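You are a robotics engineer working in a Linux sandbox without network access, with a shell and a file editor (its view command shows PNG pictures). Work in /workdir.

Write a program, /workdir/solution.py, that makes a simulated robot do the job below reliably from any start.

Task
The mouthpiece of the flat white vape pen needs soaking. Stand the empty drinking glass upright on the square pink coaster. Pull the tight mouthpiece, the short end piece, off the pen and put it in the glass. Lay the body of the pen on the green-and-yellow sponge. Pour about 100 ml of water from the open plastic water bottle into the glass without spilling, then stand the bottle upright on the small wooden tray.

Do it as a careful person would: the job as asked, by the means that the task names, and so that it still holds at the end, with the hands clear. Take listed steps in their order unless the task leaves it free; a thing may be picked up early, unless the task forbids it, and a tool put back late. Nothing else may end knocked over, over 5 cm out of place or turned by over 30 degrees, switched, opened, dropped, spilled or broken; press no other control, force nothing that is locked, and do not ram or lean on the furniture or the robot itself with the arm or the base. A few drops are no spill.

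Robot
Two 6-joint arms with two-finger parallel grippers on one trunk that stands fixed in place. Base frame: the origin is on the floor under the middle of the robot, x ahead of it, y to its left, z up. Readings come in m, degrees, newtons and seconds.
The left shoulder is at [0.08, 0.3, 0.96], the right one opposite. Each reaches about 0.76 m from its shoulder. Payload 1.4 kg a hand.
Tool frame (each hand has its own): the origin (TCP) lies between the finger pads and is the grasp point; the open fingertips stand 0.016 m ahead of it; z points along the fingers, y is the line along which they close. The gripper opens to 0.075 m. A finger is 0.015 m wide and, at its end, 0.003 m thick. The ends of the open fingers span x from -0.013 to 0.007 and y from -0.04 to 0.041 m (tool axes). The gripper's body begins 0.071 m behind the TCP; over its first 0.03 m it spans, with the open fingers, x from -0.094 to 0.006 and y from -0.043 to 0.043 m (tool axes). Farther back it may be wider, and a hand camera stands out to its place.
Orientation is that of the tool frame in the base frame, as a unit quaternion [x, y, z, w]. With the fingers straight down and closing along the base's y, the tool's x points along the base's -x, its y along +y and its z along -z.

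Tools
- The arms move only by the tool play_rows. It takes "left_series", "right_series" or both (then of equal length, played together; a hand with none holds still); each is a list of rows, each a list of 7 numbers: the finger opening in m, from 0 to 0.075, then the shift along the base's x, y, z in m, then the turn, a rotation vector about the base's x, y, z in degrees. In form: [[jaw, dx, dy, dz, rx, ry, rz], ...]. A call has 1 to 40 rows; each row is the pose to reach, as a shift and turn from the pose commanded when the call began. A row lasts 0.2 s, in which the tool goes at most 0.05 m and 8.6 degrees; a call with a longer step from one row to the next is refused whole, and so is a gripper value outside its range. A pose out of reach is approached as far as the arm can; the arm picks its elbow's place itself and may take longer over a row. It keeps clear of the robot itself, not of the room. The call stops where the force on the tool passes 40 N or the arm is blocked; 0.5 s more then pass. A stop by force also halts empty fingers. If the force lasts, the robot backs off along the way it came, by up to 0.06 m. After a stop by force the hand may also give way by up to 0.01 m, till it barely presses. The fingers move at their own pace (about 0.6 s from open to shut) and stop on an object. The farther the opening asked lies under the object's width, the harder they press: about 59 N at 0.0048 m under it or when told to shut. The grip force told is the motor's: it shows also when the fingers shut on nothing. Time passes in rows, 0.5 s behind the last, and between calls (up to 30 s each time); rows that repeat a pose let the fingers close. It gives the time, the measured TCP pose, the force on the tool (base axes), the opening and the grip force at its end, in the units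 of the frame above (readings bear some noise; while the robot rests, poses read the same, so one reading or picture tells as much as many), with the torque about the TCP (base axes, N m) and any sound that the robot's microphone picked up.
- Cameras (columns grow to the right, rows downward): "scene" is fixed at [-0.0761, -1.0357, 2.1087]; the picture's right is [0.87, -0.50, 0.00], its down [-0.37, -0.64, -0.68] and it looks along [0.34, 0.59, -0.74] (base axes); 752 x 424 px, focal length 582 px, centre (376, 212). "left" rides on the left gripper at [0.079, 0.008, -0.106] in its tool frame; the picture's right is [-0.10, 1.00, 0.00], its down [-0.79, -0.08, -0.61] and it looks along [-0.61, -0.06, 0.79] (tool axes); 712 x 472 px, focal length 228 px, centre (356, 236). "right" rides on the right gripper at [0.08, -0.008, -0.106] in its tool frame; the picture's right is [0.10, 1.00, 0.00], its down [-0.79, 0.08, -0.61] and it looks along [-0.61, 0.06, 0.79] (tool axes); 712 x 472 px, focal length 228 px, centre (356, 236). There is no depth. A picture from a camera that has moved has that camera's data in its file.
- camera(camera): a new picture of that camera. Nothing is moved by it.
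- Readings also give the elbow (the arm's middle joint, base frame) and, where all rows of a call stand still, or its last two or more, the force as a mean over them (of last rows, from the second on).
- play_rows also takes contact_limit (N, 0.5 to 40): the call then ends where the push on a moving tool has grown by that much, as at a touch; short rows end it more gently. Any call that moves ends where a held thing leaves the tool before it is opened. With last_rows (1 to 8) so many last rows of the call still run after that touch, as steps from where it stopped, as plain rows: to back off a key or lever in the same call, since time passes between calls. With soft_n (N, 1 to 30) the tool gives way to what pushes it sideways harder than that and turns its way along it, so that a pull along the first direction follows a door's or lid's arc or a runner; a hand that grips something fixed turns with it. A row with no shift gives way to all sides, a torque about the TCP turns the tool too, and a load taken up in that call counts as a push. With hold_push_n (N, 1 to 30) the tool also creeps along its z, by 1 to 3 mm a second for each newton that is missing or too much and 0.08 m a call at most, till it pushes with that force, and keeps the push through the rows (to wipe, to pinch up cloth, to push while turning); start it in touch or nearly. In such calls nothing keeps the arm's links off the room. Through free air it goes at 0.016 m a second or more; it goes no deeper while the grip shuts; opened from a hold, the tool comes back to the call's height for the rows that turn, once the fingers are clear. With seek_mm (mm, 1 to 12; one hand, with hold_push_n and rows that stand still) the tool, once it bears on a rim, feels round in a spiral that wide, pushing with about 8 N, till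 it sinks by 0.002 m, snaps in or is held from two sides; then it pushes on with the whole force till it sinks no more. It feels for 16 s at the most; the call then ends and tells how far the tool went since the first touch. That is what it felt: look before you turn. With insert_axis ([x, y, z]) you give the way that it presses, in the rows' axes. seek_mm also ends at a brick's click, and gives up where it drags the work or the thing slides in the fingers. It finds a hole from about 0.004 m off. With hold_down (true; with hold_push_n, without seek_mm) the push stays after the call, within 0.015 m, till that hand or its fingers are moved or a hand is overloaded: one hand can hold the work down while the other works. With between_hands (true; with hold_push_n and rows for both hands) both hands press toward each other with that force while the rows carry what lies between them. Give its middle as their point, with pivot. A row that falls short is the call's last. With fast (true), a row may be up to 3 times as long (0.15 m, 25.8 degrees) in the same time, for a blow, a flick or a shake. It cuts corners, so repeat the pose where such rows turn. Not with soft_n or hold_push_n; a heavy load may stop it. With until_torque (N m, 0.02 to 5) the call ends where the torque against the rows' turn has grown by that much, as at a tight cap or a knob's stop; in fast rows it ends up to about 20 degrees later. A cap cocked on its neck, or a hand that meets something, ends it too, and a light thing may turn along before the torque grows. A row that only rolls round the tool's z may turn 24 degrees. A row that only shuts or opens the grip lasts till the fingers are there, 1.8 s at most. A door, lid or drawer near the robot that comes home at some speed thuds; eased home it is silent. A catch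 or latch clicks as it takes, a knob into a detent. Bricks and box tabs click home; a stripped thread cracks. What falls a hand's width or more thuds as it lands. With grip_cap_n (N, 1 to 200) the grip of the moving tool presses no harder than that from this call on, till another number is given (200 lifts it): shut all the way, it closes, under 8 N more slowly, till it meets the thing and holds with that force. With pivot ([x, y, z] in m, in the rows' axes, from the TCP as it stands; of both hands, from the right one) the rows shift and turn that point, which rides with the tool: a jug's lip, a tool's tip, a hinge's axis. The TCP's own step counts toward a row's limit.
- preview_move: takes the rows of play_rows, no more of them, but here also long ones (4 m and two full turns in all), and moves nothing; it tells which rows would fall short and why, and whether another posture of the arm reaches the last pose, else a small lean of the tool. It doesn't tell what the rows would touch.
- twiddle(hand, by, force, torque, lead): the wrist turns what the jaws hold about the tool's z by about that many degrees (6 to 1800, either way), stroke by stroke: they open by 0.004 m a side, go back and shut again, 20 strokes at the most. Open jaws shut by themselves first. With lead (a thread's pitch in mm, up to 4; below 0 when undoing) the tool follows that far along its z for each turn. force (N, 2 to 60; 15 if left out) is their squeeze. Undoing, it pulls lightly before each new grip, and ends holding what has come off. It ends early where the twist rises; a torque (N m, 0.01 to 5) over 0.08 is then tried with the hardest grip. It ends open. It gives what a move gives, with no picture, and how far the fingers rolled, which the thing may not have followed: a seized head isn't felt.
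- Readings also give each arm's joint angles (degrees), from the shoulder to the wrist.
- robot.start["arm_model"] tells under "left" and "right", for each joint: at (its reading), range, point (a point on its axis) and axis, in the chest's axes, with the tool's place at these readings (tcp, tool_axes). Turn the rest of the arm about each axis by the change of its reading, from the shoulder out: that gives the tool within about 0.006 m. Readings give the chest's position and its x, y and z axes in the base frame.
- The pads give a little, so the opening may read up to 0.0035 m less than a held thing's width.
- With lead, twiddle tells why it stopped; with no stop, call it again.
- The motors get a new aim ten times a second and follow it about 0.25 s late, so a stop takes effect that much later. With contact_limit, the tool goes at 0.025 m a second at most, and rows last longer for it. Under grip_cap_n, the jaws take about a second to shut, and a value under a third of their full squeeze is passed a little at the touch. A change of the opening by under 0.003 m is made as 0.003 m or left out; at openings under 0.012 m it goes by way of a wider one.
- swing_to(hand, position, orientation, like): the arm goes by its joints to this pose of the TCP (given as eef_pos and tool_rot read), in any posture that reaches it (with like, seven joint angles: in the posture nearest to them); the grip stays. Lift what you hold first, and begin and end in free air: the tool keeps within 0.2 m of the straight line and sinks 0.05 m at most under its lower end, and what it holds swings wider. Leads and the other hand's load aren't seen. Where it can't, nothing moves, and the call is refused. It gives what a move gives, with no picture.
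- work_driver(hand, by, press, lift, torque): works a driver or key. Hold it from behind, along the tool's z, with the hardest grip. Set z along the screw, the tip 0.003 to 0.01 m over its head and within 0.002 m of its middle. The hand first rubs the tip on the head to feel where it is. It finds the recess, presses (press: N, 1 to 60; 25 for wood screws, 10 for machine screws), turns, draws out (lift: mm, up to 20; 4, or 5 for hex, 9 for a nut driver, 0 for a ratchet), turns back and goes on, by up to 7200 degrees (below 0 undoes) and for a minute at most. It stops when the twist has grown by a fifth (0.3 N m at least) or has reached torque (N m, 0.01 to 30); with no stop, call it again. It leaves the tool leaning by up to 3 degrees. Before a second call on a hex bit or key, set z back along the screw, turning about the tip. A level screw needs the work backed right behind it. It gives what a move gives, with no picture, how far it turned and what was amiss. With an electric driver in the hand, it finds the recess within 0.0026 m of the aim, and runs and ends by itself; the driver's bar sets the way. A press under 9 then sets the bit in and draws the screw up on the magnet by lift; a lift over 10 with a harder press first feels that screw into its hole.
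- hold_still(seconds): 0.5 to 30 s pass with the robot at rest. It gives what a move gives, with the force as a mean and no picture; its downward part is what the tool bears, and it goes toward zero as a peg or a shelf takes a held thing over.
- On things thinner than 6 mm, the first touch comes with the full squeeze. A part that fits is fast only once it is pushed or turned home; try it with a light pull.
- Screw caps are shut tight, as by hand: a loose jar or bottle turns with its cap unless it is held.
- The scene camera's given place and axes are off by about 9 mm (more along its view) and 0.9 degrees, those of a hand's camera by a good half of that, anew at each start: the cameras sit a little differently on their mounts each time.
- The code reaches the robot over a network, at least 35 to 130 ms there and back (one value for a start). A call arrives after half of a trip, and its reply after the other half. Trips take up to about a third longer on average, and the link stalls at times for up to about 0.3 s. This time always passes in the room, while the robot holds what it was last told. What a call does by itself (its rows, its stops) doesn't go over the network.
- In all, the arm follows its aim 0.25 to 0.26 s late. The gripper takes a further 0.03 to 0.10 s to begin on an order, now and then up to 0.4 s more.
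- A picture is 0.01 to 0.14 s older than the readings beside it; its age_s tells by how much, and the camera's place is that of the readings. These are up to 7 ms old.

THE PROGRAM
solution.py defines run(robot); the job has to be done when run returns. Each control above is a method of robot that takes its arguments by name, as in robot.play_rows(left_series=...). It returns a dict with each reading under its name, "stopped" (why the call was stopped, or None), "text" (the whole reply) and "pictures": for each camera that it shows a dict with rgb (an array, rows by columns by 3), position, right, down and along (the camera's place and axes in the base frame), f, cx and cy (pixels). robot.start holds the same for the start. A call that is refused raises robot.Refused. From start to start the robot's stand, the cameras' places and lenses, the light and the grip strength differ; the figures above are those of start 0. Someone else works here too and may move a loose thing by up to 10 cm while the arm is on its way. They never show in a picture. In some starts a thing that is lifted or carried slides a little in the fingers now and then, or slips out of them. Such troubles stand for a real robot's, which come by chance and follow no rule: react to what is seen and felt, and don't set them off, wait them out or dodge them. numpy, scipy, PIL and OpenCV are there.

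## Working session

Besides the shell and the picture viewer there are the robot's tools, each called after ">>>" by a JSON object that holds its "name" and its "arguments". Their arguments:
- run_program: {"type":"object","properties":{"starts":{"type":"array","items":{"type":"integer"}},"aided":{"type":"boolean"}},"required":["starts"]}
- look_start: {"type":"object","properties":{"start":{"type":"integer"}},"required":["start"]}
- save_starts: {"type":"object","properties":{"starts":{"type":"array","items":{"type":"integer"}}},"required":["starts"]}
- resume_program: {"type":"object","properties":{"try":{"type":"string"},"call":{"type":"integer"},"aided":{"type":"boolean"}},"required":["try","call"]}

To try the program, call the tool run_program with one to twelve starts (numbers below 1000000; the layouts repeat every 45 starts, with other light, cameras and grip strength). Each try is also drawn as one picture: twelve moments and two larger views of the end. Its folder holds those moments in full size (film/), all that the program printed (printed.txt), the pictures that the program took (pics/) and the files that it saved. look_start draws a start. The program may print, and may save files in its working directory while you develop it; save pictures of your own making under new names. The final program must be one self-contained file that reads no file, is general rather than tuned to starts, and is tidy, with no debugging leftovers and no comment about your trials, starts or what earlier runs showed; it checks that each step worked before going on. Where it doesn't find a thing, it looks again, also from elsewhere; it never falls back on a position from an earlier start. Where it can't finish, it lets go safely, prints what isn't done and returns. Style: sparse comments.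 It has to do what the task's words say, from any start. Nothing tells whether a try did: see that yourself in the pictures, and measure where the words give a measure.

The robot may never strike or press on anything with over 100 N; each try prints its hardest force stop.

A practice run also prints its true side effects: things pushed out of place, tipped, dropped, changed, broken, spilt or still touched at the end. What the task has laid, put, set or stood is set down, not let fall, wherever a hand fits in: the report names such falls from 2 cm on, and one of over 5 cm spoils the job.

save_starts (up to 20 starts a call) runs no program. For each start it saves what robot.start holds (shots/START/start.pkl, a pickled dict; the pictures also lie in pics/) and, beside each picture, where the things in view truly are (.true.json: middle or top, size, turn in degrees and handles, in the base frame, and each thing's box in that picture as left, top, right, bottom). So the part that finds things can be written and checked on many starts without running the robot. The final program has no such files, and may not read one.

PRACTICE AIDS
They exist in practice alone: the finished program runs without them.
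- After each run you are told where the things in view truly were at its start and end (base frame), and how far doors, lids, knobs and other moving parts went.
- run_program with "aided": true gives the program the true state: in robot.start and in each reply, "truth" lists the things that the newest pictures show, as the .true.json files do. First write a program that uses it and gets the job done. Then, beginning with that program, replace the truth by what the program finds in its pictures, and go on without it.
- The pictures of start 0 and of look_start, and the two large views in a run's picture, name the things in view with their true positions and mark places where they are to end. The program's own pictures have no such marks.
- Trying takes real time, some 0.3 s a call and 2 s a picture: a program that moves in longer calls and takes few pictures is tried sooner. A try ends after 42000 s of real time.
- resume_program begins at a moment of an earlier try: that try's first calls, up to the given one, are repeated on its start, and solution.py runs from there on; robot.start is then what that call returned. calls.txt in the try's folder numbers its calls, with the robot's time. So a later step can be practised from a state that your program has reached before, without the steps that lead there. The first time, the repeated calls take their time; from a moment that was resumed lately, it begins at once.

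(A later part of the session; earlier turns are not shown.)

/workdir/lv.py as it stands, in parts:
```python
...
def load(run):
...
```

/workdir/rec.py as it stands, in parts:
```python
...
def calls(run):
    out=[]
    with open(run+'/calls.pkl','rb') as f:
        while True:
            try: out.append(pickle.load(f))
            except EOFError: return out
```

```bash
cd /workdir && cat devrun.py lv.py t18.py rec.py show.py build.sh sol_dev.py; ls runs | tail -20; ls runs/016_start2; cat runs/016_start2/log.txt | cut -c1-260
```

```text
"""Development only: runs main.run with logging."""
import sys,time,traceback,pickle,numpy as np
import main as m
from rec import Rec
np.set_printoptions(precision=1,suppress=True,linewidth=200)
def fmt(T): return '(%.0f %.0f %.0f h%.0f)'%(*(1000*T[:3,3]),m.heading(T[:3,0]))
def go(robot,body=None):
    R=Rec(robot); f=open('log.txt','w'); VIEWS=[]; S={}
    def log(*a): print(f'[{R.n}]',*a,file=f,flush=True)
    m.log=log
    def wrap(cls,name,after):
        old=getattr(cls,name)
        def new(self,*a,**k):
            r=old(self,*a,**k); after(self,r,*a,**k); return r
        setattr(cls,name,new)
    Q=[]
    wrap(m.Thing,'fit',lambda s,r,*a,**k:Q.append(round(float(r[1]),2)))
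    def found(s,r,views,*a,**k): log('find',s.name,len(views),None if r is None else fmt(r),sorted(Q)[::-1][:4]); Q.clear()
    wrap(m.Thing,'find',found)
    def looked(s,v,arm): v.n=R.n; VIEWS.append(v)
    wrap(m.Rig,'look',looked)
    LAG=[]
    def moved(s,r,routes,**k):
        for arm in routes: LAG.append((R.n,arm.name,arm.q,arm.solve(arm.chain,arm.command,arm.q)[0],arm.sense,arm.burden(arm.q),arm.push,bool(r)))
        if not hasattr(S.get('job'),'table'): return
        for arm,g in routes.items():
            n=len(g) if isinstance(g,list) else 1; g=g[-1] if isinstance(g,list) else g
            log('move',arm.name[0],n,(1000*arm.pose[:3,3]).round(),'off',1000*(arm.pose-g)[:3,3],'%.1f'%m.gap(arm.pose,g)[1],'F',arm.force.round(),'o%.1f'%(1000*arm.opening),(r or '')[:150])
    wrap(m.Rig,'move',moved)
    wrap(m.Rig,'grip',lambda s,r,arm,*a,**k:log('grip',arm.name[0],a,'o%.1f'%(1000*arm.opening),(1000*arm.pose[:3,3]).round(),'F',arm.force.round()))
    wrap(m.Cell,'__init__',lambda s,r,*a:S.update(job=s))
    wrap(m.Cell,'glance',lambda s,r,arm,t:log('glance',t.name,'%.0f'%(1000*r),(1000*s.where[t][:3,3]).round()))
    wrap(m.Job,'recover',lambda s,r,*a:log('RECOVER',*a))
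    for name in('water_level','holds_mouthpiece','lies_on_sponge'):
        def w(old,name):
            def new(*a): r=old(*a); log(name,round(float(r),4)); return r
            return new
        setattr(m,name,w(getattr(m,name),name))
    oc=m.calibrate
    def cal(arms,views):
        r=oc(arms,views); log('cal',len(r[0]),round(r[1],2),[np.degrees(a.offset) for a in arms]); return r
    m.calibrate=cal
    try: (body or m.run)(R)
    except Exception: log(traceback.format_exc()); print(traceback.format_exc()[-200:])
    for v in VIEWS:
        for k in('rgb','shade','tint','free'): v.__dict__.pop(k,None)
    pickle.dump(LAG,open('lag.pkl','wb'))
    j=S['job']; j.rig.robot=None
    pickle.dump((j.rig.arms,VIEWS,{t.name:T for t,T in j.where.items()},{k:v for k,v in j.__dict__.items() if isinstance(v,(float,np.ndarray))}),open('views.pkl','wb'))
"""load the views of a dev run"""
import main as m, pickle, glob, cv2, numpy as np, sys
np.set_printoptions(precision=2,suppress=True,linewidth=170)
from show import grid
def load(run):
    arms,V,where,extra=pickle.load(open(run+'/views.pkl','rb'))
    files=[f for f in sorted(glob.glob(run+'/pics/*.png'),key=lambda f:int(f.split('/')[-1].split('_')[0])) if '/000_' not in f and 'scene' not in f]
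    out={}
    for v,f in zip(V,files):
        class A: pass
        arm=v.arm; keep=arm.q,arm.opening; arm.q,arm.opening=v.q,v.opening
        w=m.View(arm,dict(rgb=cv2.imread(f)[...,::-1].copy(),f=v.f,cx=v.centre[0]+.5,cy=v.centre[1]+.5)); arm.q,arm.opening=keep
        w.camera,w.tool,w.n=v.camera,v.tool,v.n; out[v.n]=w
    return arms,out,where,extra
if __name__=='__main__':
    arms,V,where,extra=load(sys.argv[1]); print(list(V)[20:])
    idx=[int(a) for a in sys.argv[2].split(',')]; idx=[list(V)[i] if i<0 else i for i in idx]
    grid([V[i].rgb[::-1,::-1] for i in idx],cols=int(sys.argv[3]),scale=float(sys.argv[4]),labels=[f'{i} {V[i].arm.name}' for i in idx])
from lv import *
import sys
def crop(v,mid,r,pts=(),S=400,gain=1,gamma=1):
    k=S/2/r; M=np.array([[-k,0,S/2+k*mid[0]],[0,-k,S/2+k*mid[1]]]); im=cv2.warpAffine(v.rgb,M,(S,S),flags=cv2.INTER_CUBIC); im=np.uint8(np.clip(255*gain*(im/255)**gamma,0,255))
    for P in pts:
        for p in v.project(P)@M[:,:2].T+M[:,2]: cv2.circle(im,tuple(np.round(p).astype(int)),1,(255,0,0),-1)
    return im
if __name__=='__main__':
    arms,V,where,extra=load(sys.argv[1])
    G=np.array([.608,-.103,.754]) if len(sys.argv)<5 else np.array(eval(sys.argv[4]))
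    idx=[int(a) for a in sys.argv[2].split(',')]
    grid([crop(V[i],V[i].project(G+[0,0,.06]),float(sys.argv[3])) for i in idx],cols=4,labels=idx)
import pickle
class Rec:
    """Development only: logs every call and reply."""
    def __init__(s,robot):
        s._r=robot; s.start=robot.start; s.Refused=robot.Refused; s.f=open('calls.pkl','wb'); s.n=0; s._put('start',{},robot.start)
    def _put(s,n,kw,r):
        r=dict(r); r['pictures']={c:{k:v for k,v in p.items() if k!='rgb'} for c,p in r.get('pictures',{}).items()}
        pickle.dump((s.n,n,kw,r),s.f); s.f.flush()
    def __getattr__(s,n):
        def f(**kw):
            s.n+=1; r=getattr(s._r,n)(**kw); s._put(n,kw,r); return r
        return f
def calls(run):
    out=[]
    with open(run+'/calls.pkl','rb') as f:
        while True:
            try: out.append(pickle.load(f))
            except EOFError: return out
import pickle,sys,numpy as np,cv2
def grid(ims,cols=2,scale=1,out='v/m.png',labels=None):
    ims=[cv2.resize(np.ascontiguousarray(i),None,fx=scale,fy=scale,interpolation=cv2.INTER_CUBIC if scale>1 else cv2.INTER_AREA) for i in ims]
    H=max(i.shape[0] for i in ims);W=max(i.shape[1] for i in ims)
    M=np.zeros((H*((len(ims)+cols-1)//cols),W*cols,3),np.uint8)
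    for k,i in enumerate(ims):
        if i.ndim==2: i=np.dstack([i]*3)
        i=i.copy()
        if labels: cv2.putText(i,str(labels[k]),(4,14),0,0.45,(255,255,0),1)
        M[k//cols*H:k//cols*H+i.shape[0],k%cols*W:k%cols*W+i.shape[1]]=i
    cv2.imwrite('/workdir/'+out,M[...,::-1])
if __name__=='__main__':
    L=pickle.load(open(sys.argv[1]+'/log.pkl','rb'))['log']
    idx=[int(a) for a in sys.argv[2].split(',')]
    grid([L[i]['pic']['rgb'][::-1,::-1] if L[i]['cam']!='scene' else L[i]['pic']['rgb'] for i in idx],cols=int(sys.argv[3]) if len(sys.argv)>3 else 2,scale=float(sys.argv[4]) if len(sys.argv)>4 else 1,labels=[f"{i} {L[i]['cam']} {L[i]['tag']}" for i in idx])
cd /workdir; cat p[0-9]_*.py > main.py
import sys; sys.path.insert(0,'/workdir')
import devrun
def run(robot): devrun.go(robot)
010_start3
011_start2
012_start2
012_start7
013_start3
014_start3
015_start0
015_start1
015_start11
015_start12
015_start2
015_start4
015_start5
015_start8
016_start11
016_start12
016_start13
016_start2
016_start5
016_start8
calls.pkl
calls.txt
film
film.png
lag.pkl
log.txt
pics
printed.txt
solution.py
views.pkl
[29] cal 306 0.27 [array([ 0.1,  0.2, -0.2,  5.8, -1.1, -2.2]), array([ 0. , -0. , -0. ,  0.8, -0.5, -4. ])]
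[29] find coaster 20 (610 -50 747 h0) [0.64, 0.1, 0.1]
[29] find sponge 20 (449 -41 747 h90) [0.42, 0.3, 0.29]
[29] find tray 20 (479 -300 747 h-0) [0.45, 0.26, 0.25]
[29] find glass 20 (481 -171 747 h0) [0.32, 0.09, 0.08]
[29] find bottle 20 (628 -217 747 h0) [0.24, 0.14, 0.11]
[29] find pen 20 (496 317 747 h-22) [0.7, 0.26, 0.25, 0.25]
[30] grip r (0.04,) o39.9 [ 423. -281. 1019.] F [-4.  1. -2.]
[31] move r 2 [ 390. -153.  933.] off [-0.2 -1.2  0.8] 0.4 F [ 2. -0.  4.] o39.9 
[32] find glass 1 (485 -169 747 h0) [0.33, 0.33, 0.08, 0.06]
[32] glance glass 3 [ 479. -169.  752.]
[33] move r 1 [ 445. -138.  880.] off [-1.2 -0.3 -0.9] 0.4 F [-5. -1.  1.] o39.9 
[34] find glass 1 (479 -170 752 h6) [0.55, 0.52, 0.49, 0.15]
[34] glance glass 2 [ 481. -170.  751.]
[35] move r 1 [ 463. -135.  831.] off [-1.6  0.  -0.2] 0.4 F [-4. -1. -0.] o39.9 
[36] move r 1 [ 466. -135.  831.] off [1.3 0.8 0.4] 0.4 F [-2.  0.  2.] o39.9 
[37] grip r (0, 30) o5.4 [ 466. -135.  830.] F [-1.  0.  1.]
[38] move r 2 [ 464. -136.  854.] off [-2.1 -1.2 -1.6] 0.6 F [-0.  1. -5.] o5.4 
[39] move r 2 [577. -32. 871.] off [-13.7 -15.3  17.1] 3.2 F [3. 1. 0.] o0.0 stopped in row 15 (right hand): the held thing left the tool; the commanded pose is now the measured one
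[40] grip r (0.02,) o20.1 [578. -32. 871.] F [ 1.  0. -0.]
[41] move r 2 [529. -48. 961.] off [-0.2  0.4 -1.3] 0.4 F [8. 4. 1.] o20.1 
[42] move r 2 [520. -54. 940.] off [-0.   0.6 -0.4] 0.1 F [1. 1. 1.] o20.1 
[44] move r 2 [ 552. -127.  939.] off [-0.2  0.3 -1.1] 0.2 F [-3.  0.  0.] o20.1 
[46] move r 2 [ 506. -103.  974.] off [-1.5  0.3 -0.9] 0.2 F [6. 2. 2.] o20.1 
[47] find glass 3 (599 -120 747 h0) [0.58, 0.21, 0.1, 0.09]
[47] RECOVER the right arm was stopped: stopped in row 15 (right hand): the held thing left the tool; the commanded pose is now the measured one
[48] grip r (0.04,) o39.9 [ 506. -103.  974.] F [4. 1. 1.]
[49] move r 2 [ 507. -103.  932.] off [-0.6 -0.4  0.2] 0.3 F [9. 5. 1.] o39.9 
[50] find glass 1 (605 -119 747 h0) [0.25, 0.25, 0.13, 0.1]
[50] glance glass 7 [ 605. -117.  749.]
[51] move r 1 [570. -86. 877.] off [-0.8  0.1 -1.3] 0.2 F [-7. -3. -1.] o39.9 
[52] find glass 1 (602 -119 749 h7) [0.25, 0.25, 0.23, 0.2]
[52] glance glass 4 [ 602. -119.  749.]
[53] move r 1 [584. -85. 829.] off [-1.3  0.2  0.1] 0.1 F [-4. -2.  1.] o39.9 
[54] grip r (0, 30) o5.7 [587. -84. 829.] F [-4. -1.  1.]
[55] move r 2 [584. -85. 851.] off [-2.8 -1.  -3.4] 0.5 F [ 5.  3. -5.] o5.7 
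[56] move r 2 [598. -12. 874.] off [ 9.8  5.7 20.4] 3.5 F [ 1.  1. -1.] o0.0 stopped in row 8 (right hand): the held thing left the tool; the commanded pose is now the measured one
[57] grip r (0.02,) o20.1 [598. -12. 874.] F [3. 1. 1.]
[58] move r 2 [550. -27. 963.] off [ 0.3  1.2 -2.1] 0.3 F [6. 3. 1.] o20.1 
[59] move r 2 [544. -36. 939.] off [-0.5 -1.2 -0.8] 0.2 F [-7. -6. -3.] o20.1 
[61] move r 2 [ 578. -106.  940.] off [-0.4  1.  -0.6] 0.3 F [-8. -2. -2.] o20.1 
[63] move r 2 [531. -85. 972.] off [-2.  -1.5 -3.2] 0.8 F [7. 2. 2.] o20.1 
[64] find glass 3 None [0.25, 0.19, 0.1, 0.09]
[65] move r 2 [ 497. -228.  951.] off [-3.1 -0.2 -1. ] 0.4 F [-6. -0. -4.] o20.1 
[67] move r 2 [ 507. -281.  952.] off [ 1.5  0.9 -0.5] 0.4 F [-4.  2. -1.] o20.1 
[69] move r 2 [ 481. -257.  989.] off [-0.7  0.3 -0.9] 0.6 F [-4. -2. -4.] o20.1 
[70] find glass 3 None [0.12, 0.1, 0.1]
[71] move r 2 [496. -46. 951.] off [ 0.3  0.9 -1.6] 0.3 F [-2. -2. -1.] o20.1 
[73] move r 2 [520. -95. 950.] off [ 0.1  0.7 -1.9] 0.4 F [-7. -2. -3.] o20.1 
[75] move r 2 [489. -81. 988.] off [-0.3  0.5 -1.6] 0.5 F [ 4.  1. -1.] o20.1 
[76] find glass 3 (604 -43 747 h0) [0.36, 0.12, 0.11]
[76] RECOVER the right arm was stopped: stopped in row 8 (right hand): the held thing left the tool; the commanded pose is now the measured one
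[77] grip r (0.04,) o39.9 [489. -81. 988.] F [-0. -1. -2.]
[78] move r 2 [511. -38. 931.] off [-0.3 -1.6 -0.7] 0.4 F [5. 2. 0.] o39.9 
[79] find glass 1 (608 -42 747 h0) [0.23, 0.23, 0.13, 0.1]
[79] glance glass 3 [601. -43. 753.]
[80] move r 1 [561. -18. 879.] off [-2.6 -0.6 -2.7] 0.5 F [-7. -4.  0.] o39.9 
[81] find glass 1 (599 -45 753 h14) [0.5, 0.34, 0.31, 0.11]
[81] glance glass 3 [603. -45. 750.]
[82] move r 1 [582. -11. 831.] off [0.  1.7 1. ] 0.2 F [-8. -5.  0.] o39.9 
[83] move r 1 [582. -12. 831.] off [0.1 1.2 0.6] 0.2 F [ 5.  4. -2.] o39.9 
[84] grip r (0, 30) o5.7 [583. -12. 831.] F [ 4.  3. -0.]
[85] move r 2 [581. -14. 852.] off [-1.8 -2.  -4.4] 0.8 F [-5. -3. -5.] o5.7 
[86] move r 2 [588. -15. 853.] off [-2.5  1.  -0.7] 0.4 F [-8. -5. -3.] o5.7 
[87] find coaster 1 (623 -51 747 h4) [0.59, 0.48, 0.35, 0.29]
[87] glance coaster 13 [623. -51. 747.]
[88] move r 1 [602. -16. 839.] off [-0.5  1.4 -0.9] 0.3 F [-11.  -6.  -2.] o5.7 
[89] move r 1 [602. -17. 837.] off [-1.1  0.6 -2.8] 0.2 F [12.  8. -3.] o5.7 
[90] move r 1 [601. -17. 839.] off [-1.9  0.3 -0.7] 0.5 F [-2. -2. -4.] o5.7 
[91] move r 1 [601. -17. 838.] off [-1.8 -0.2 -2.1] 0.3 F [ 9.  5. -2.] o5.7 
[92] move r 1 [601. -17. 830.] off [-1.6  0.4  0.7] 0.1 F [-3. -1. -0.] o5.7 
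[93] move r 1 [602. -17. 830.] off [-1.   0.5  4.2] 0.1 F [-5. -2.  2.] o5.7 
[94] move r 1 [601. -16. 829.] off [-0.5  0.5 -0.8] 0.0 F [-1.  0.  3.] o5.7 
[95] grip r (0.03,) o29.7 [601. -16. 829.] F [-0.  0.  2.]
[96] move r 2 [529. -41. 932.] off [ 0.   0.6 -2. ] 0.3 F [6. 3. 1.] o29.7 
[97] find glass 1 (619 -49 751 h9) [0.52, 0.51, 0.12, 0.11]
[97] glance glass 4 [617. -49. 753.]
[98] grip l (0.04,) o39.9 [423. 244. 989.] F [0. 0. 0.]
[99] move l 2 [372. 364. 867.] off [-3.4 -1.2  0.8] 0.4 F [0. 0. 2.] o39.9 
[100] find pen 1 (498 317 747 h-23) [0.98, 0.98, 0.74, 0.61]
[100] glance pen 2 [498. 317. 747.]
[101] move l 1 [416. 349. 811.] off [-1.7 -0.4 -0.6] 0.5 F [-4.  2.  3.] o39.9 
[102] find pen 1 (499 315 747 h-22) [0.97, 0.74, 0.71, 0.69]
[102] glance pen 2 [499. 315. 747.]
[103] move l 1 [451. 333. 773.] off [-1.6 -1.2  0.5] 0.3 F [-4. -1.  2.] o39.9 
[104] move l 1 [451. 334. 773.] off [-1.6 -0.1  1. ] 0.4 F [-3. -1.  2.] o39.9 
[105] move l 1 [454. 334. 774.] off [ 1.2 -0.2  1.9] 0.5 F [-1.  0.  1.] o39.9 
[106] move l 1 [451. 334. 773.] off [-1.2  0.   0.9] 0.3 F [-1. -0.  1.] o39.9 
[107] move l 1 [450. 333. 763.] off [-2.8 -0.5  0.7] 0.3 F [-0.  1.  5.] o39.9 
[108] move l 1 [450. 334. 762.] off [-2.8  0.3  4.3] 0.3 F [-3. -0.  9.] o39.9 
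[109] grip l (0, 200) o21.0 [452. 333. 763.] F [-3. -0.  5.]
[110] move l 1 [449. 333. 795.] off [-3.7  0.1 -3.1] 0.8 F [ 0. -1. -2.] o21.0 
[111] grip r (0.04,) o39.9 [527. -41. 932.] F [ 3.  1. -0.]
[112] move r 2 [ 408. -131. 1028.] off [-0.5 -0.2 -0. ] 0.5 F [ 5. -2.  1.] o39.9 
[113] move l 2 [469.  54. 979.] off [-2.6 -0.9 -3.2] 0.8 F [-5.  3. -2.] o21.0 
[114] move r 1 [ 433.  -59. 1002.] off [-1.1  0.4 -1.2] 0.5 F [-4. -2.  0.] o39.9 
[116] move r 1 [446. -23. 992.] off [-0.9  0.7 -1.4] 0.4 F [-4. -3. -2.] o39.9 
[117] move r 1 [448. -24. 995.] off [ 1.6 -0.1  1.3] 0.6 F [ 2.  2. -0.] o39.9 
[118] move r 1 [444. -24. 991.] off [-2.2 -0.4 -2.4] 0.6 F [ 2.  2. -0.] o39.9 
[119] move r 1 [447. -24. 991.] off [ 0.2 -0.7 -2.1] 0.6 F [-3. -0. -2.] o39.9 
[121] grip r (0, 200) o11.4 [447. -24. 992.] F [-2. -0. -0.]
[122] move l 1 [470.  56. 980.] off [ 1.3  2.9 -0.6] 0.6 F [-4.  0. -1.] o21.0 
[122] move r 1 [447. -25. 992.] off [ 0.9 -1.7  0. ] 0.1 F [-1.  0. -0.] o11.4 
[123] move l 1 [471.  57. 978.] off [ 1.7  3.9 -2.7] 0.9 F [ 1. -4.  3.] o21.0 
[123] move r 1 [447. -26. 991.] off [ 0.8 -2.2 -0.5] 0.3 F [4. 3. 0.] o11.4 
[124] move l 1 [470.  59. 977.] off [ 1.   5.3 -3. ] 1.3 F [-4. -3.  2.] o21.0 
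[124] move r 1 [447. -26. 991.] off [-0.  -1.9 -0.8] 0.4 F [ 3.  4. -1.] o11.1 
[125] move l 1 [489.  93. 958.] off [ 20.1  39.7 -22. ] 11.4 F [ 1. -0.  0.] o21.0 
[125] move r 1 [451. -34. 991.] off [  4.1 -10.1  -0.9] 1.1 F [2. 0. 1.] o11.1 
[125] pull 12 heard: pop
[126] move r 1 [ 438.  -62. 1001.] off [-2.2 -0.6  2.2] 0.4 F [ 4.  2. -2.] o11.1 
[127] move l 3 [443. 337. 795.] off [-6.8  2.7 -2.5] 1.5 F [-2. -1.  3.] o21.0 
[128] move r 2 [569. -70. 951.] off [-1.3  0.3 -1.8] 0.4 F [ 1. -1.  1.] o11.1 
[129] find glass 1 (615 -49 753 h13) [0.59, 0.56, 0.11, 0.08]
[129] glance glass 1 [617. -48. 751.]
[130] move r 1 [618. -46. 891.] off [-0.9  1.  -1.9] 0.3 F [-6. -2.  0.] o11.1 
[131] find glass 1 (616 -50 751 h26) [0.63, 0.6, 0.6, 0.14]
[131] glance glass 1 [617. -49. 750.]
[132] move r 1 [618. -48. 840.] off [-0.5  0.3 -1.3] 0.4 F [1. 1. 2.] o11.1 
[133] move r 1 [618. -48. 815.] off [-0.7 -0.  -1.3] 0.2 F [-6. -3.  2.] o11.1 
[134] grip r (0.018,) o18.0 [620. -48. 817.] F [-6. -2.  1.]
[135] move r 2 [588. -63. 924.] off [-3.8 -2.7 -3.4] 0.7 F [8. 3. 2.] o18.0 
[136] find glass 1 (617 -48 750 h26) [0.65, 0.6, 0.6, 0.11]
[136] glance glass 1 [615. -49. 751.]
[137] holds_mouthpiece 0.2531
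[138] move r 2 [ 333. -258. 1022.] off [3.4 1.7 5.2] 0.9 F [2. 2. 2.] o18.0 
[139] move l 3 [461.  16. 888.] off [-0.4 -2.2  0. ] 0.4 F [-6.  4. -2.] o21.0 
[140] find sponge 1 (449 -45 747 h90) [0.64, 0.51, 0.51, 0.34]
[140] glance sponge 4 [449. -45. 747.]
[141] move l 1 [448. -33. 825.] off [-2.5  0.8  0.4] 0.5 F [-4.  3.  1.] o21.0 
[142] find sponge 1 (450 -33 747 h87) [0.37, 0.33, 0.32, 0.27]
[142] glance sponge 12 [450. -33. 747.]
[143] move l 1 [451. -23. 803.] off [-0.5 -0.5  0.8] 0.4 F [-4.  2.  2.] o21.0 
[144] move l 1 [451. -23. 797.] off [-0.5 -1.1  4.1] 0.5 F [-3.  2.  1.] o21.0 
[145] grip l (0.032,) o31.8 [453. -24. 796.] F [-2.  1.  2.]
[146] move l 2 [461.  24. 891.] off [-0.9 -0.4  1.8] 0.5 F [ 0. -1. -1.] o31.8 
[147] lies_on_sponge 0.0
[148] move l 2 [524.   6. 898.] off [-1.7 -1.8  1. ] 0.9 F [1. 0. 1.] o31.8 
[149] grip r (0.075,) o74.7 [ 332. -259. 1022.] F [2. 1. 1.]
[150] move r 2 [ 492. -237.  884.] off [-0.9 -0.9 -1. ] 0.3 F [-0.  0.  3.] o74.7 
[151] find bottle 1 (610 -213 747 h0) [0.16, 0.06, 0.0, 0.0]
[151] glance bottle 19 [ 610. -213.  747.]
[152] move r 2 [ 474. -233.  885.] off [-0.4  1.8 -0.4] 0.5 F [ 4. -0. -1.] o74.7 
[153] find bottle 1 None [0.14, 0.14, 0.14, 0.06]
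[153] glance bottle inf [ 610. -213.  747.]
[154] move r 2 [ 533. -184.  999.] off [-1.6  0.1 -3.3] 0.2 F [-7. -3. -4.] o74.7 
[156] move r 2 [ 549. -263. 1005.] off [1.1 0.1 2.7] 0.2 F [-9.  1. -4.] o74.7 
[158] move r 2 [ 510. -228. 1035.] off [-1.1  0.8 -2.6] 0.3 F [4. 0. 2.] o74.7 
[159] find bottle 3 (626 -208 747 h0) [0.26, 0.13, 0.12]
[160] move r 2 [ 493. -230.  886.] off [ 1.4 -0.1  0.6] 0.5 F [0. 0. 5.] o74.7 
[161] find bottle 1 (609 -213 747 h0) [0.16, 0.07, 0.0, 0.0]
[161] glance bottle 3 [ 623. -208.  753.]
[162] move r 1 [ 553. -219.  868.] off [-1.3  0.9 -1.6] 0.2 F [-4. -1.  2.] o74.7 
[163] find bottle 1 (625 -210 753 h10) [0.28, 0.26, 0.26, 0.1]
[163] glance bottle 4 [ 627. -209.  754.]
[164] move r 1 [ 575. -217.  863.] off [-1.7  0.2 -1.3] 0.2 F [-4.  0.  1.] o74.7 
[165] move r 1 [ 576. -218.  863.] off [-0.9 -1.1 -1.3] 0.4 F [-3. -1.  2.] o74.7 
[166] move r 1 [ 576. -218.  864.] off [-0.6 -0.3 -1.1] 0.4 F [-3.  0. -1.] o74.7 
[167] move r 1 [ 632. -207.  846.] off [-1.3  1.7 -0.2] 0.1 F [-4. -0.  2.] o74.7 
[168] grip r (0, 20) o56.4 [ 633. -206.  846.] F [-3. -1.  2.]
[169] move r 2 [ 630. -206.  863.] off [-3.3 -0.7 -7.8] 1.5 F [-3. -1. -7.] o56.1 
[170] move r 2 [ 650. -140.  861.] off [-1.7 -1.  -2.9] 0.7 F [-8.  0. -3.] o56.1 
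[171] move r 3 [ 649. -142.  852.] off [-3.6  1.4 -6.8] 1.3 F [ 0. -1. -4.] o55.5 
[172] rim 0.3194385197033019 [-0.2 -0.3  0.4] 30.01638381991746 55
[173] water_level 0.004
[174] move r 1 [ 649. -143.  850.] off [-3.4  0.4 -6.4] 1.0 F [ 4.  2. -5.] o55.5 
[175] water_level 0.004
[175] tilt 45.0
[176] move r 1 [ 653. -149.  850.] off [-1.9  0.4 -2.1] 0.7 F [-5. -1. -3.] o55.8 
[177] water_level 0.004
[177] tilt 50.0
[178] move r 1 [ 653. -153.  845.] off [-2.8  0.6 -4.1] 0.9 F [ 0. -0. -2.] o55.5 
[179] water_level 0.004
[179] tilt 54.5
[180] move r 1 [ 653. -157.  841.] off [-4.   0.2 -5.5] 1.0 F [ 0. -0. -2.] o55.8 
[181] water_level 0.004
[181] tilt 58.6
[182] move r 1 [ 656. -159.  842.] off [-2.4  1.1 -3.8] 0.9 F [ 1. -0. -4.] o55.5 
[183] water_level 0.004
[183] tilt 62.2
[184] move r 1 [ 658. -162.  843.] off [-1.9  0.8 -3.8] 0.7 F [-2. -1. -2.] o55.8 
[185] water_level 0.004
[185] tilt 65.5
[186] move r 1 [ 659. -164.  845.] off [-1.8  1.4 -2.7] 0.7 F [ 3.  0. -4.] o55.5 
[187] water_level 0.004
[187] tilt 68.4
[188] move r 1 [ 658. -167.  845.] off [-2.9  0.9 -3.8] 1.0 F [-0. -0. -2.] o55.5 
[189] water_level 0.004
[189] tilt 71.1
[190] move r 1 [ 658. -169.  845.] off [-3.5  0.3 -5.6] 1.0 F [-2. -1. -1.] o55.5 
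[191] water_level 0.004
[191] tilt 73.5
[192] move r 1 [ 662. -168.  851.] off [-0.6  2.2 -0.5] 0.6 F [-1. -1. -6.] o55.5 
[193] water_level 0.004
[193] tilt 75.6
[194] move r 1 [ 662. -169.  853.] off [-0.8  2.2 -1.3] 0.5 F [-6. -3. -3.] o55.8 
[195] water_level 0.004
[195] tilt 77.6
[196] move r 1 [ 662. -171.  856.] off [-1.   0.8 -1.3] 0.4 F [ 1. -1. -6.] o55.5 
[197] water_level 0.004
[197] tilt 79.6
[198] move r 1 [ 662. -172.  857.] off [-1.4  1.1 -3.1] 0.8 F [ 8.  3. -5.] o55.5 
[199] water_level 0.004
[199] tilt 81.6
[200] move r 1 [ 662. -173.  861.] off [-1.4  0.6 -2.3] 0.6 F [10.  3. -7.] o55.5 
[201] water_level 0.004
[201] tilt 83.6
[202] move r 1 [ 661. -174.  862.] off [-2.1  0.1 -3.8] 0.8 F [ 1. -1. -5.] o55.5 
[203] water_level 0.018
[203] tilt 85.6
[204] move r 1 [ 664. -173.  866.] off [ 0.2  1.  -0. ] 0.4 F [-5. -2. -4.] o55.5 
[205] water_level 0.024
[205] tilt 85.6
[206] move r 1 [ 663. -174.  865.] off [-0.7 -0.3 -1.4] 0.3 F [ 0.  0. -6.] o55.5 
[207] water_level 0.031
[207] tilt 85.6
[208] move r 1 [ 662. -173.  865.] off [-1.   0.8 -1.4] 0.3 F [ 1. -0. -4.] o55.5 
[209] water_level 0.0345
[209] tilt 85.6
[210] move r 1 [ 663. -174.  866.] off [ 0.1 -0.3  0.3] 0.2 F [-1. -0. -6.] o55.5 
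[211] water_level 0.0375
[211] tilt 85.6
[212] move r 1 [ 664. -173.  866.] off [0.2 1.2 0.1] 0.3 F [ 0. -0. -2.] o55.5 
[213] water_level 0.0365
[213] tilt 85.6
[214] move r 1 [ 663. -172.  867.] off [-0.8  2.2 -1. ] 0.7 F [ 5.  2. -5.] o55.5 
[215] water_level 0.04
[215] tilt 86.6
[216] move r 1 [ 661. -170.  849.] off [-1.2 -0.2 -2. ] 0.3 F [-3. -0. -1.] o55.5 
[218] water_level 0.041
[219] move r 5 [ 651. -139.  866.] off [0.1 0.8 1.9] 0.7 F [ 1.  1. -0.] o55.5 
[220] move r 2 [ 485. -299.  865.] off [1.  1.1 0. ] 0.4 F [ 2.  1. -4.] o55.2 
[221] find tray 1 None [0.38, 0.32, 0.0, 0.0]
[221] glance tray inf [ 479. -300.  747.]
[222] move l 2 [ 467. -145.  880.] off [ 1.3  2.2 -0.7] 0.6 F [-6.  5. -0.] o31.8 
[224] move l 2 [ 321. -168.  997.] off [-1.4 -0.3 -0.2] 0.7 F [-3. 10. -5.] o31.8 
[226] move l 2 [ 373. -151.  908.] off [-1.1 -1.   1.3] 0.4 F [-1.  0.  2.] o31.8 
[227] find tray 3 None [0.18, 0.16, 0.14]
[228] move l 2 [492. 292. 938.] off [-2.4  1.6 -2.3] 0.4 F [-6. -1. -1.] o31.8 
[230] move l 2 [487. 220. 942.] off [-0.9 -1.6  1.3] 0.4 F [ 4. -0.  2.] o31.8 
[232] move l 2 [482. 257. 941.] off [-0.2 -0.1  0.4] 0.3 F [ 4. -1.  2.] o31.8 
[233] find tray 3 None [0.07, 0.07, 0.05]
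[234] move l 2 [511. 107. 940.] off [-1.6 -0.5 -0. ] 0.4 F [-3.  2. -2.] o31.8 
[236] move l 2 [495.  46. 905.] off [-0.6 -0.9  2.2] 0.4 F [-6.  5. -2.] o31.8 
[238] move l 2 [486.  81. 938.] off [-3.2 -0.2 -2.1] 1.0 F [-2.  1. -2.] o31.8 
[239] find tray 3 None [0.09, 0.08, 0.05]
[240] move l 2 [471. 422. 893.] off [0.7 0.4 1.8] 0.6 F [-4. -1.  0.] o31.8 
[242] move l 2 [508. 382. 904.] off [-2.3 -0.1  0.7] 0.4 F [-6.  1. -2.] o31.8 
[244] move l 2 [482. 403. 941.] off [-1.6 -0.9  0.3] 0.8 F [ 1. -1. -1.] o31.8 
[245] find tray 3 None [0.07, 0.06, 0.06]
[246] move r 2 [ 632. -204.  871.] off [-0.3  2.1  0.1] 0.3 F [-5. -1. -4.] o54.6 
[247] move r 1 [ 637. -207.  867.] off [ 4.9 -0.1 13.2] 2.1 F [-2.  0.  2.] o54.6 
[248] move r 1 [ 636. -204.  867.] off [ 4.4  2.5 12.7] 2.2 F [-1. -1.  2.] o54.6 
[249] move r 1 [ 637. -207.  866.] off [ 4.9 -0.4 12.5] 2.2 F [-1.  1.  2.] o54.6 
[250] move r 1 [ 636. -205.  867.] off [ 4.6  1.8 12.7] 2.1 F [-2.  0. -1.] o54.6 
[251] move r 1 [ 639. -207.  865.] off [ 7.3 -0.3 21.6] 3.1 F [-4. -1.  4.] o54.6 
[252] move r 1 [ 639. -207.  864.] off [-0.4  0.2 -1.1] 0.1 F [-4. -0.  6.] o54.6 
[253] grip r (0.075,) o75.0 [ 629. -208.  840.] F [-1.  0.  3.]
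[254] move r 1 [ 534. -222.  868.] off [-2.5  0.1 -5.6] 1.0 F [ 3.  1. -3.] o75.0 
[255] move r 2 [ 329. -259. 1015.] off [-1.1  1.1 -2.1] 0.5 F [ 0.  0. -0.] o75.0 
[256] move l 2 [ 329.  259. 1018.] off [-1.1 -0.8  0.7] 0.4 F [2. 1. 2.] o31.8 
```

View /workdir/runs/016_start2/film.png

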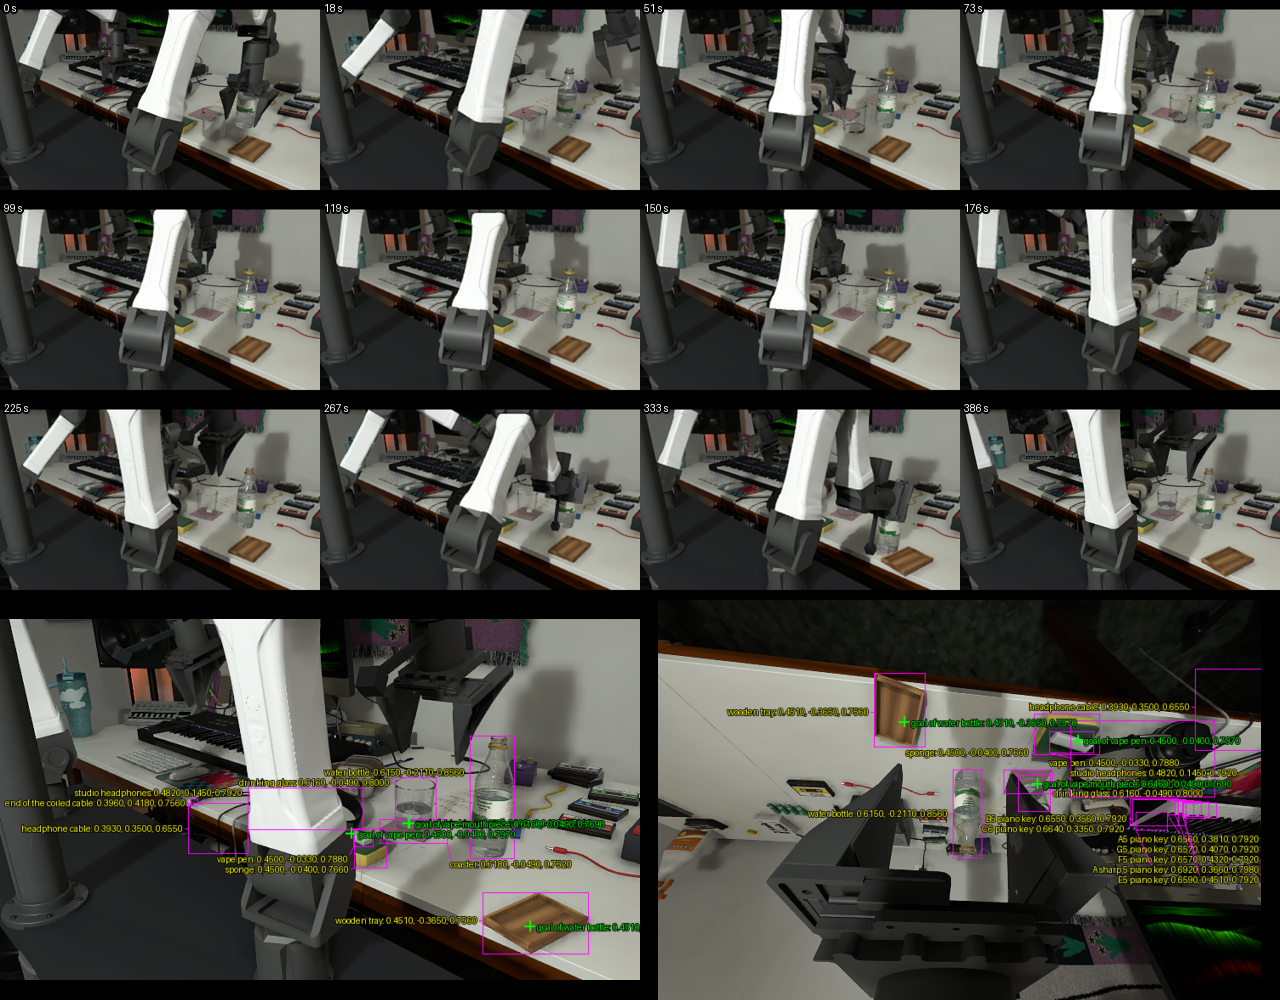

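```bash
cd /workdir; ls shots/2 shots/2/pics; python -c "
import json,glob
for f in glob.glob('shots/2/pics/*scene*.true.json'):
    for t in json.load(open(f)): print(t)
" | cut -c1-250
```

```text
shots/2:
pics
start.pkl

shots/2/pics:
000_left.json
000_left.png
000_left.true.json
000_right.json
000_right.png
000_right.true.json
000_scene.json
000_scene.png
000_scene.true.json
time_s
things
```

```bash
cd /workdir && cat hold.py; python - <<'E'
from rec import calls
C=calls('runs/016_start2')
for n,name,kw,r in C[165:172]:
    print(n,name,[ (t['name']) for t in r.get('truth',[])][:12] if isinstance(r.get('truth'),list) else type(r.get('truth')))
r=C[172][3]; import json
t=r['truth']; print(json.dumps(t)[:1500])
E
```

```text
import sys,pickle,numpy as np, main as m
from rec import calls
np.set_printoptions(precision=0,suppress=True,linewidth=200)
def track(run):
    c=calls(run); arms=pickle.load(open(run+'/views.pkl','rb'))[0]; last={}
    for n,name,kw,r in c:
        if 'left_eef_pos' not in r: continue
        for a in arms:
            a.read(r)
            if r[a.name+'_grasp_force']<5: last.pop(a.name,None); continue
            for t in r.get('truth',[]):
                if t['name'] in('drinking glass','vape pen','vape mouthpiece','water bottle'):
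                    p=1000*m.apply(m.inv(a.pose),t['centre'])
                    if abs(p[1])<45 and np.linalg.norm(p)<85 and not(t['name']=='vape mouthpiece' and a.name=='left') and not(t['name']=='vape pen' and a.name=='right'):
                        k=last.get(a.name)
                        if k is None or np.linalg.norm(p-k)>3: print(n,a.name[0],t['name'][-6:],p,'tilt',t.get('tilt'),'o%.1f'%(1000*a.opening),end=' | '); last[a.name]=p
        if r.get('stopped'): print(n,r['stopped'][:70],end=' | ')
    print()
for run in sys.argv[1:]: print(run,end=' '); track(run)
165 play_rows ['drinking glass', 'coaster', 'vape pen', 'sponge', 'water bottle', 'wooden tray', 'patch lead plug', 'studio headphones', 'patch lead', 'recorder record key', 'patch lead plug', 'wireless headset']
166 play_rows ['drinking glass', 'coaster', 'vape pen', 'sponge', 'water bottle', 'wooden tray', 'patch lead plug', 'studio headphones', 'patch lead', 'recorder record key', 'patch lead plug', 'wireless headset']
167 play_rows ['drinking glass', 'coaster', 'vape pen', 'sponge', 'water bottle', 'wooden tray', 'patch lead plug', 'studio headphones', 'patch lead plug', 'patch lead', 'recorder record key', 'cassette']
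168 play_rows ['drinking glass', 'coaster', 'vape pen', 'sponge', 'water bottle', 'wooden tray', 'patch lead plug', 'studio headphones', 'patch lead plug', 'patch lead', 'recorder record key', 'cassette']
169 play_rows ['drinking glass', 'coaster', 'vape pen', 'sponge', 'water bottle', 'wooden tray', 'patch lead plug', 'studio headphones', 'patch lead plug', 'patch lead', 'recorder record key', 'cassette']
170 play_rows ['drinking glass', 'coaster', 'vape pen', 'sponge', 'water bottle', 'wooden tray', 'studio headphones', 'patch lead plug', 'patch lead plug', 'music sheet', 'cassette', 'wireless headset']
171 play_rows ['drinking glass', 'coaster', 'vape pen', 'sponge', 'water bottle', 'wooden tray', 'patch lead plug', 'studio headphones', 'patch lead plug', 'music sheet', 'cassette', 'wireless headset']
[{"name": "drinking glass", "centre": [0.616, -0.049, 0.8], "size": [0.08, 0.078, 0.092], "yaw": 9.0, "tilt": 0, "foot_top_z": [0.754, 0.846]}, {"name": "coaster", "centre": [0.618, -0.049, 0.752], "size": [0.1, 0.1, 0.004], "yaw": -85.0, "tilt": 0, "foot_top_z": [0.75, 0.754]}, {"name": "vape pen", "centre": [0.45, -0.033, 0.788], "size": [0.022, 0.012, 0.083], "yaw": -11.0, "tilt": 90, "foot_top_z": [0.782, 0.794]}, {"name": "sponge", "centre": [0.45, -0.04, 0.766], "corners": [[0.48, -0.085, 0.753], [0.48, 0.005, 0.769], [0.42, 0.005, 0.779], [0.42, -0.085, 0.779]], "top_z": 0.782}, {"name": "water bottle", "centre": [0.639, -0.156, 0.862], "size": [0.064, 0.064, 0.213], "yaw": -41.0, "tilt": 38, "foot_top_z": [0.753, 0.972]}, {"name": "wooden tray", "centre": [0.48, -0.3, 0.756], "size": [0.12, 0.08, 0.012], "yaw": 0.0, "tilt": 0, "foot_top_z": [0.75, 0.762]}, {"name": "usb stick", "centre": [0.721, -0.217, 0.754], "size": [0.018, 0.008, 0.04], "yaw": -70.0, "tilt":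 90, "foot_top_z": [0.75, 0.758]}, {"name": "patch lead plug", "centre": [0.697, -0.302, 0.755], "size": [0.01, 0.01, 0.036], "yaw": -171.0, "tilt": 90, "foot_top_z": [0.75, 0.76]}, {"name": "studio headphones", "centre": [0.482, 0.145, 0.792], "size": [0.264, 0.164, 0.086], "yaw": -66.0, "tilt": 3, "foot_top_z": [0.745, 0.84]}, {"name": "music sheet", "centre": [0.83, -0.065, 0.75], "corners": [[0.949, -0.017, 0.751], [0.744, 0.031, 0.75], [0.711, -0.113, 0.75], [0.916, -0.161, 0.751]], "top_z": 0.751, "own_co
```

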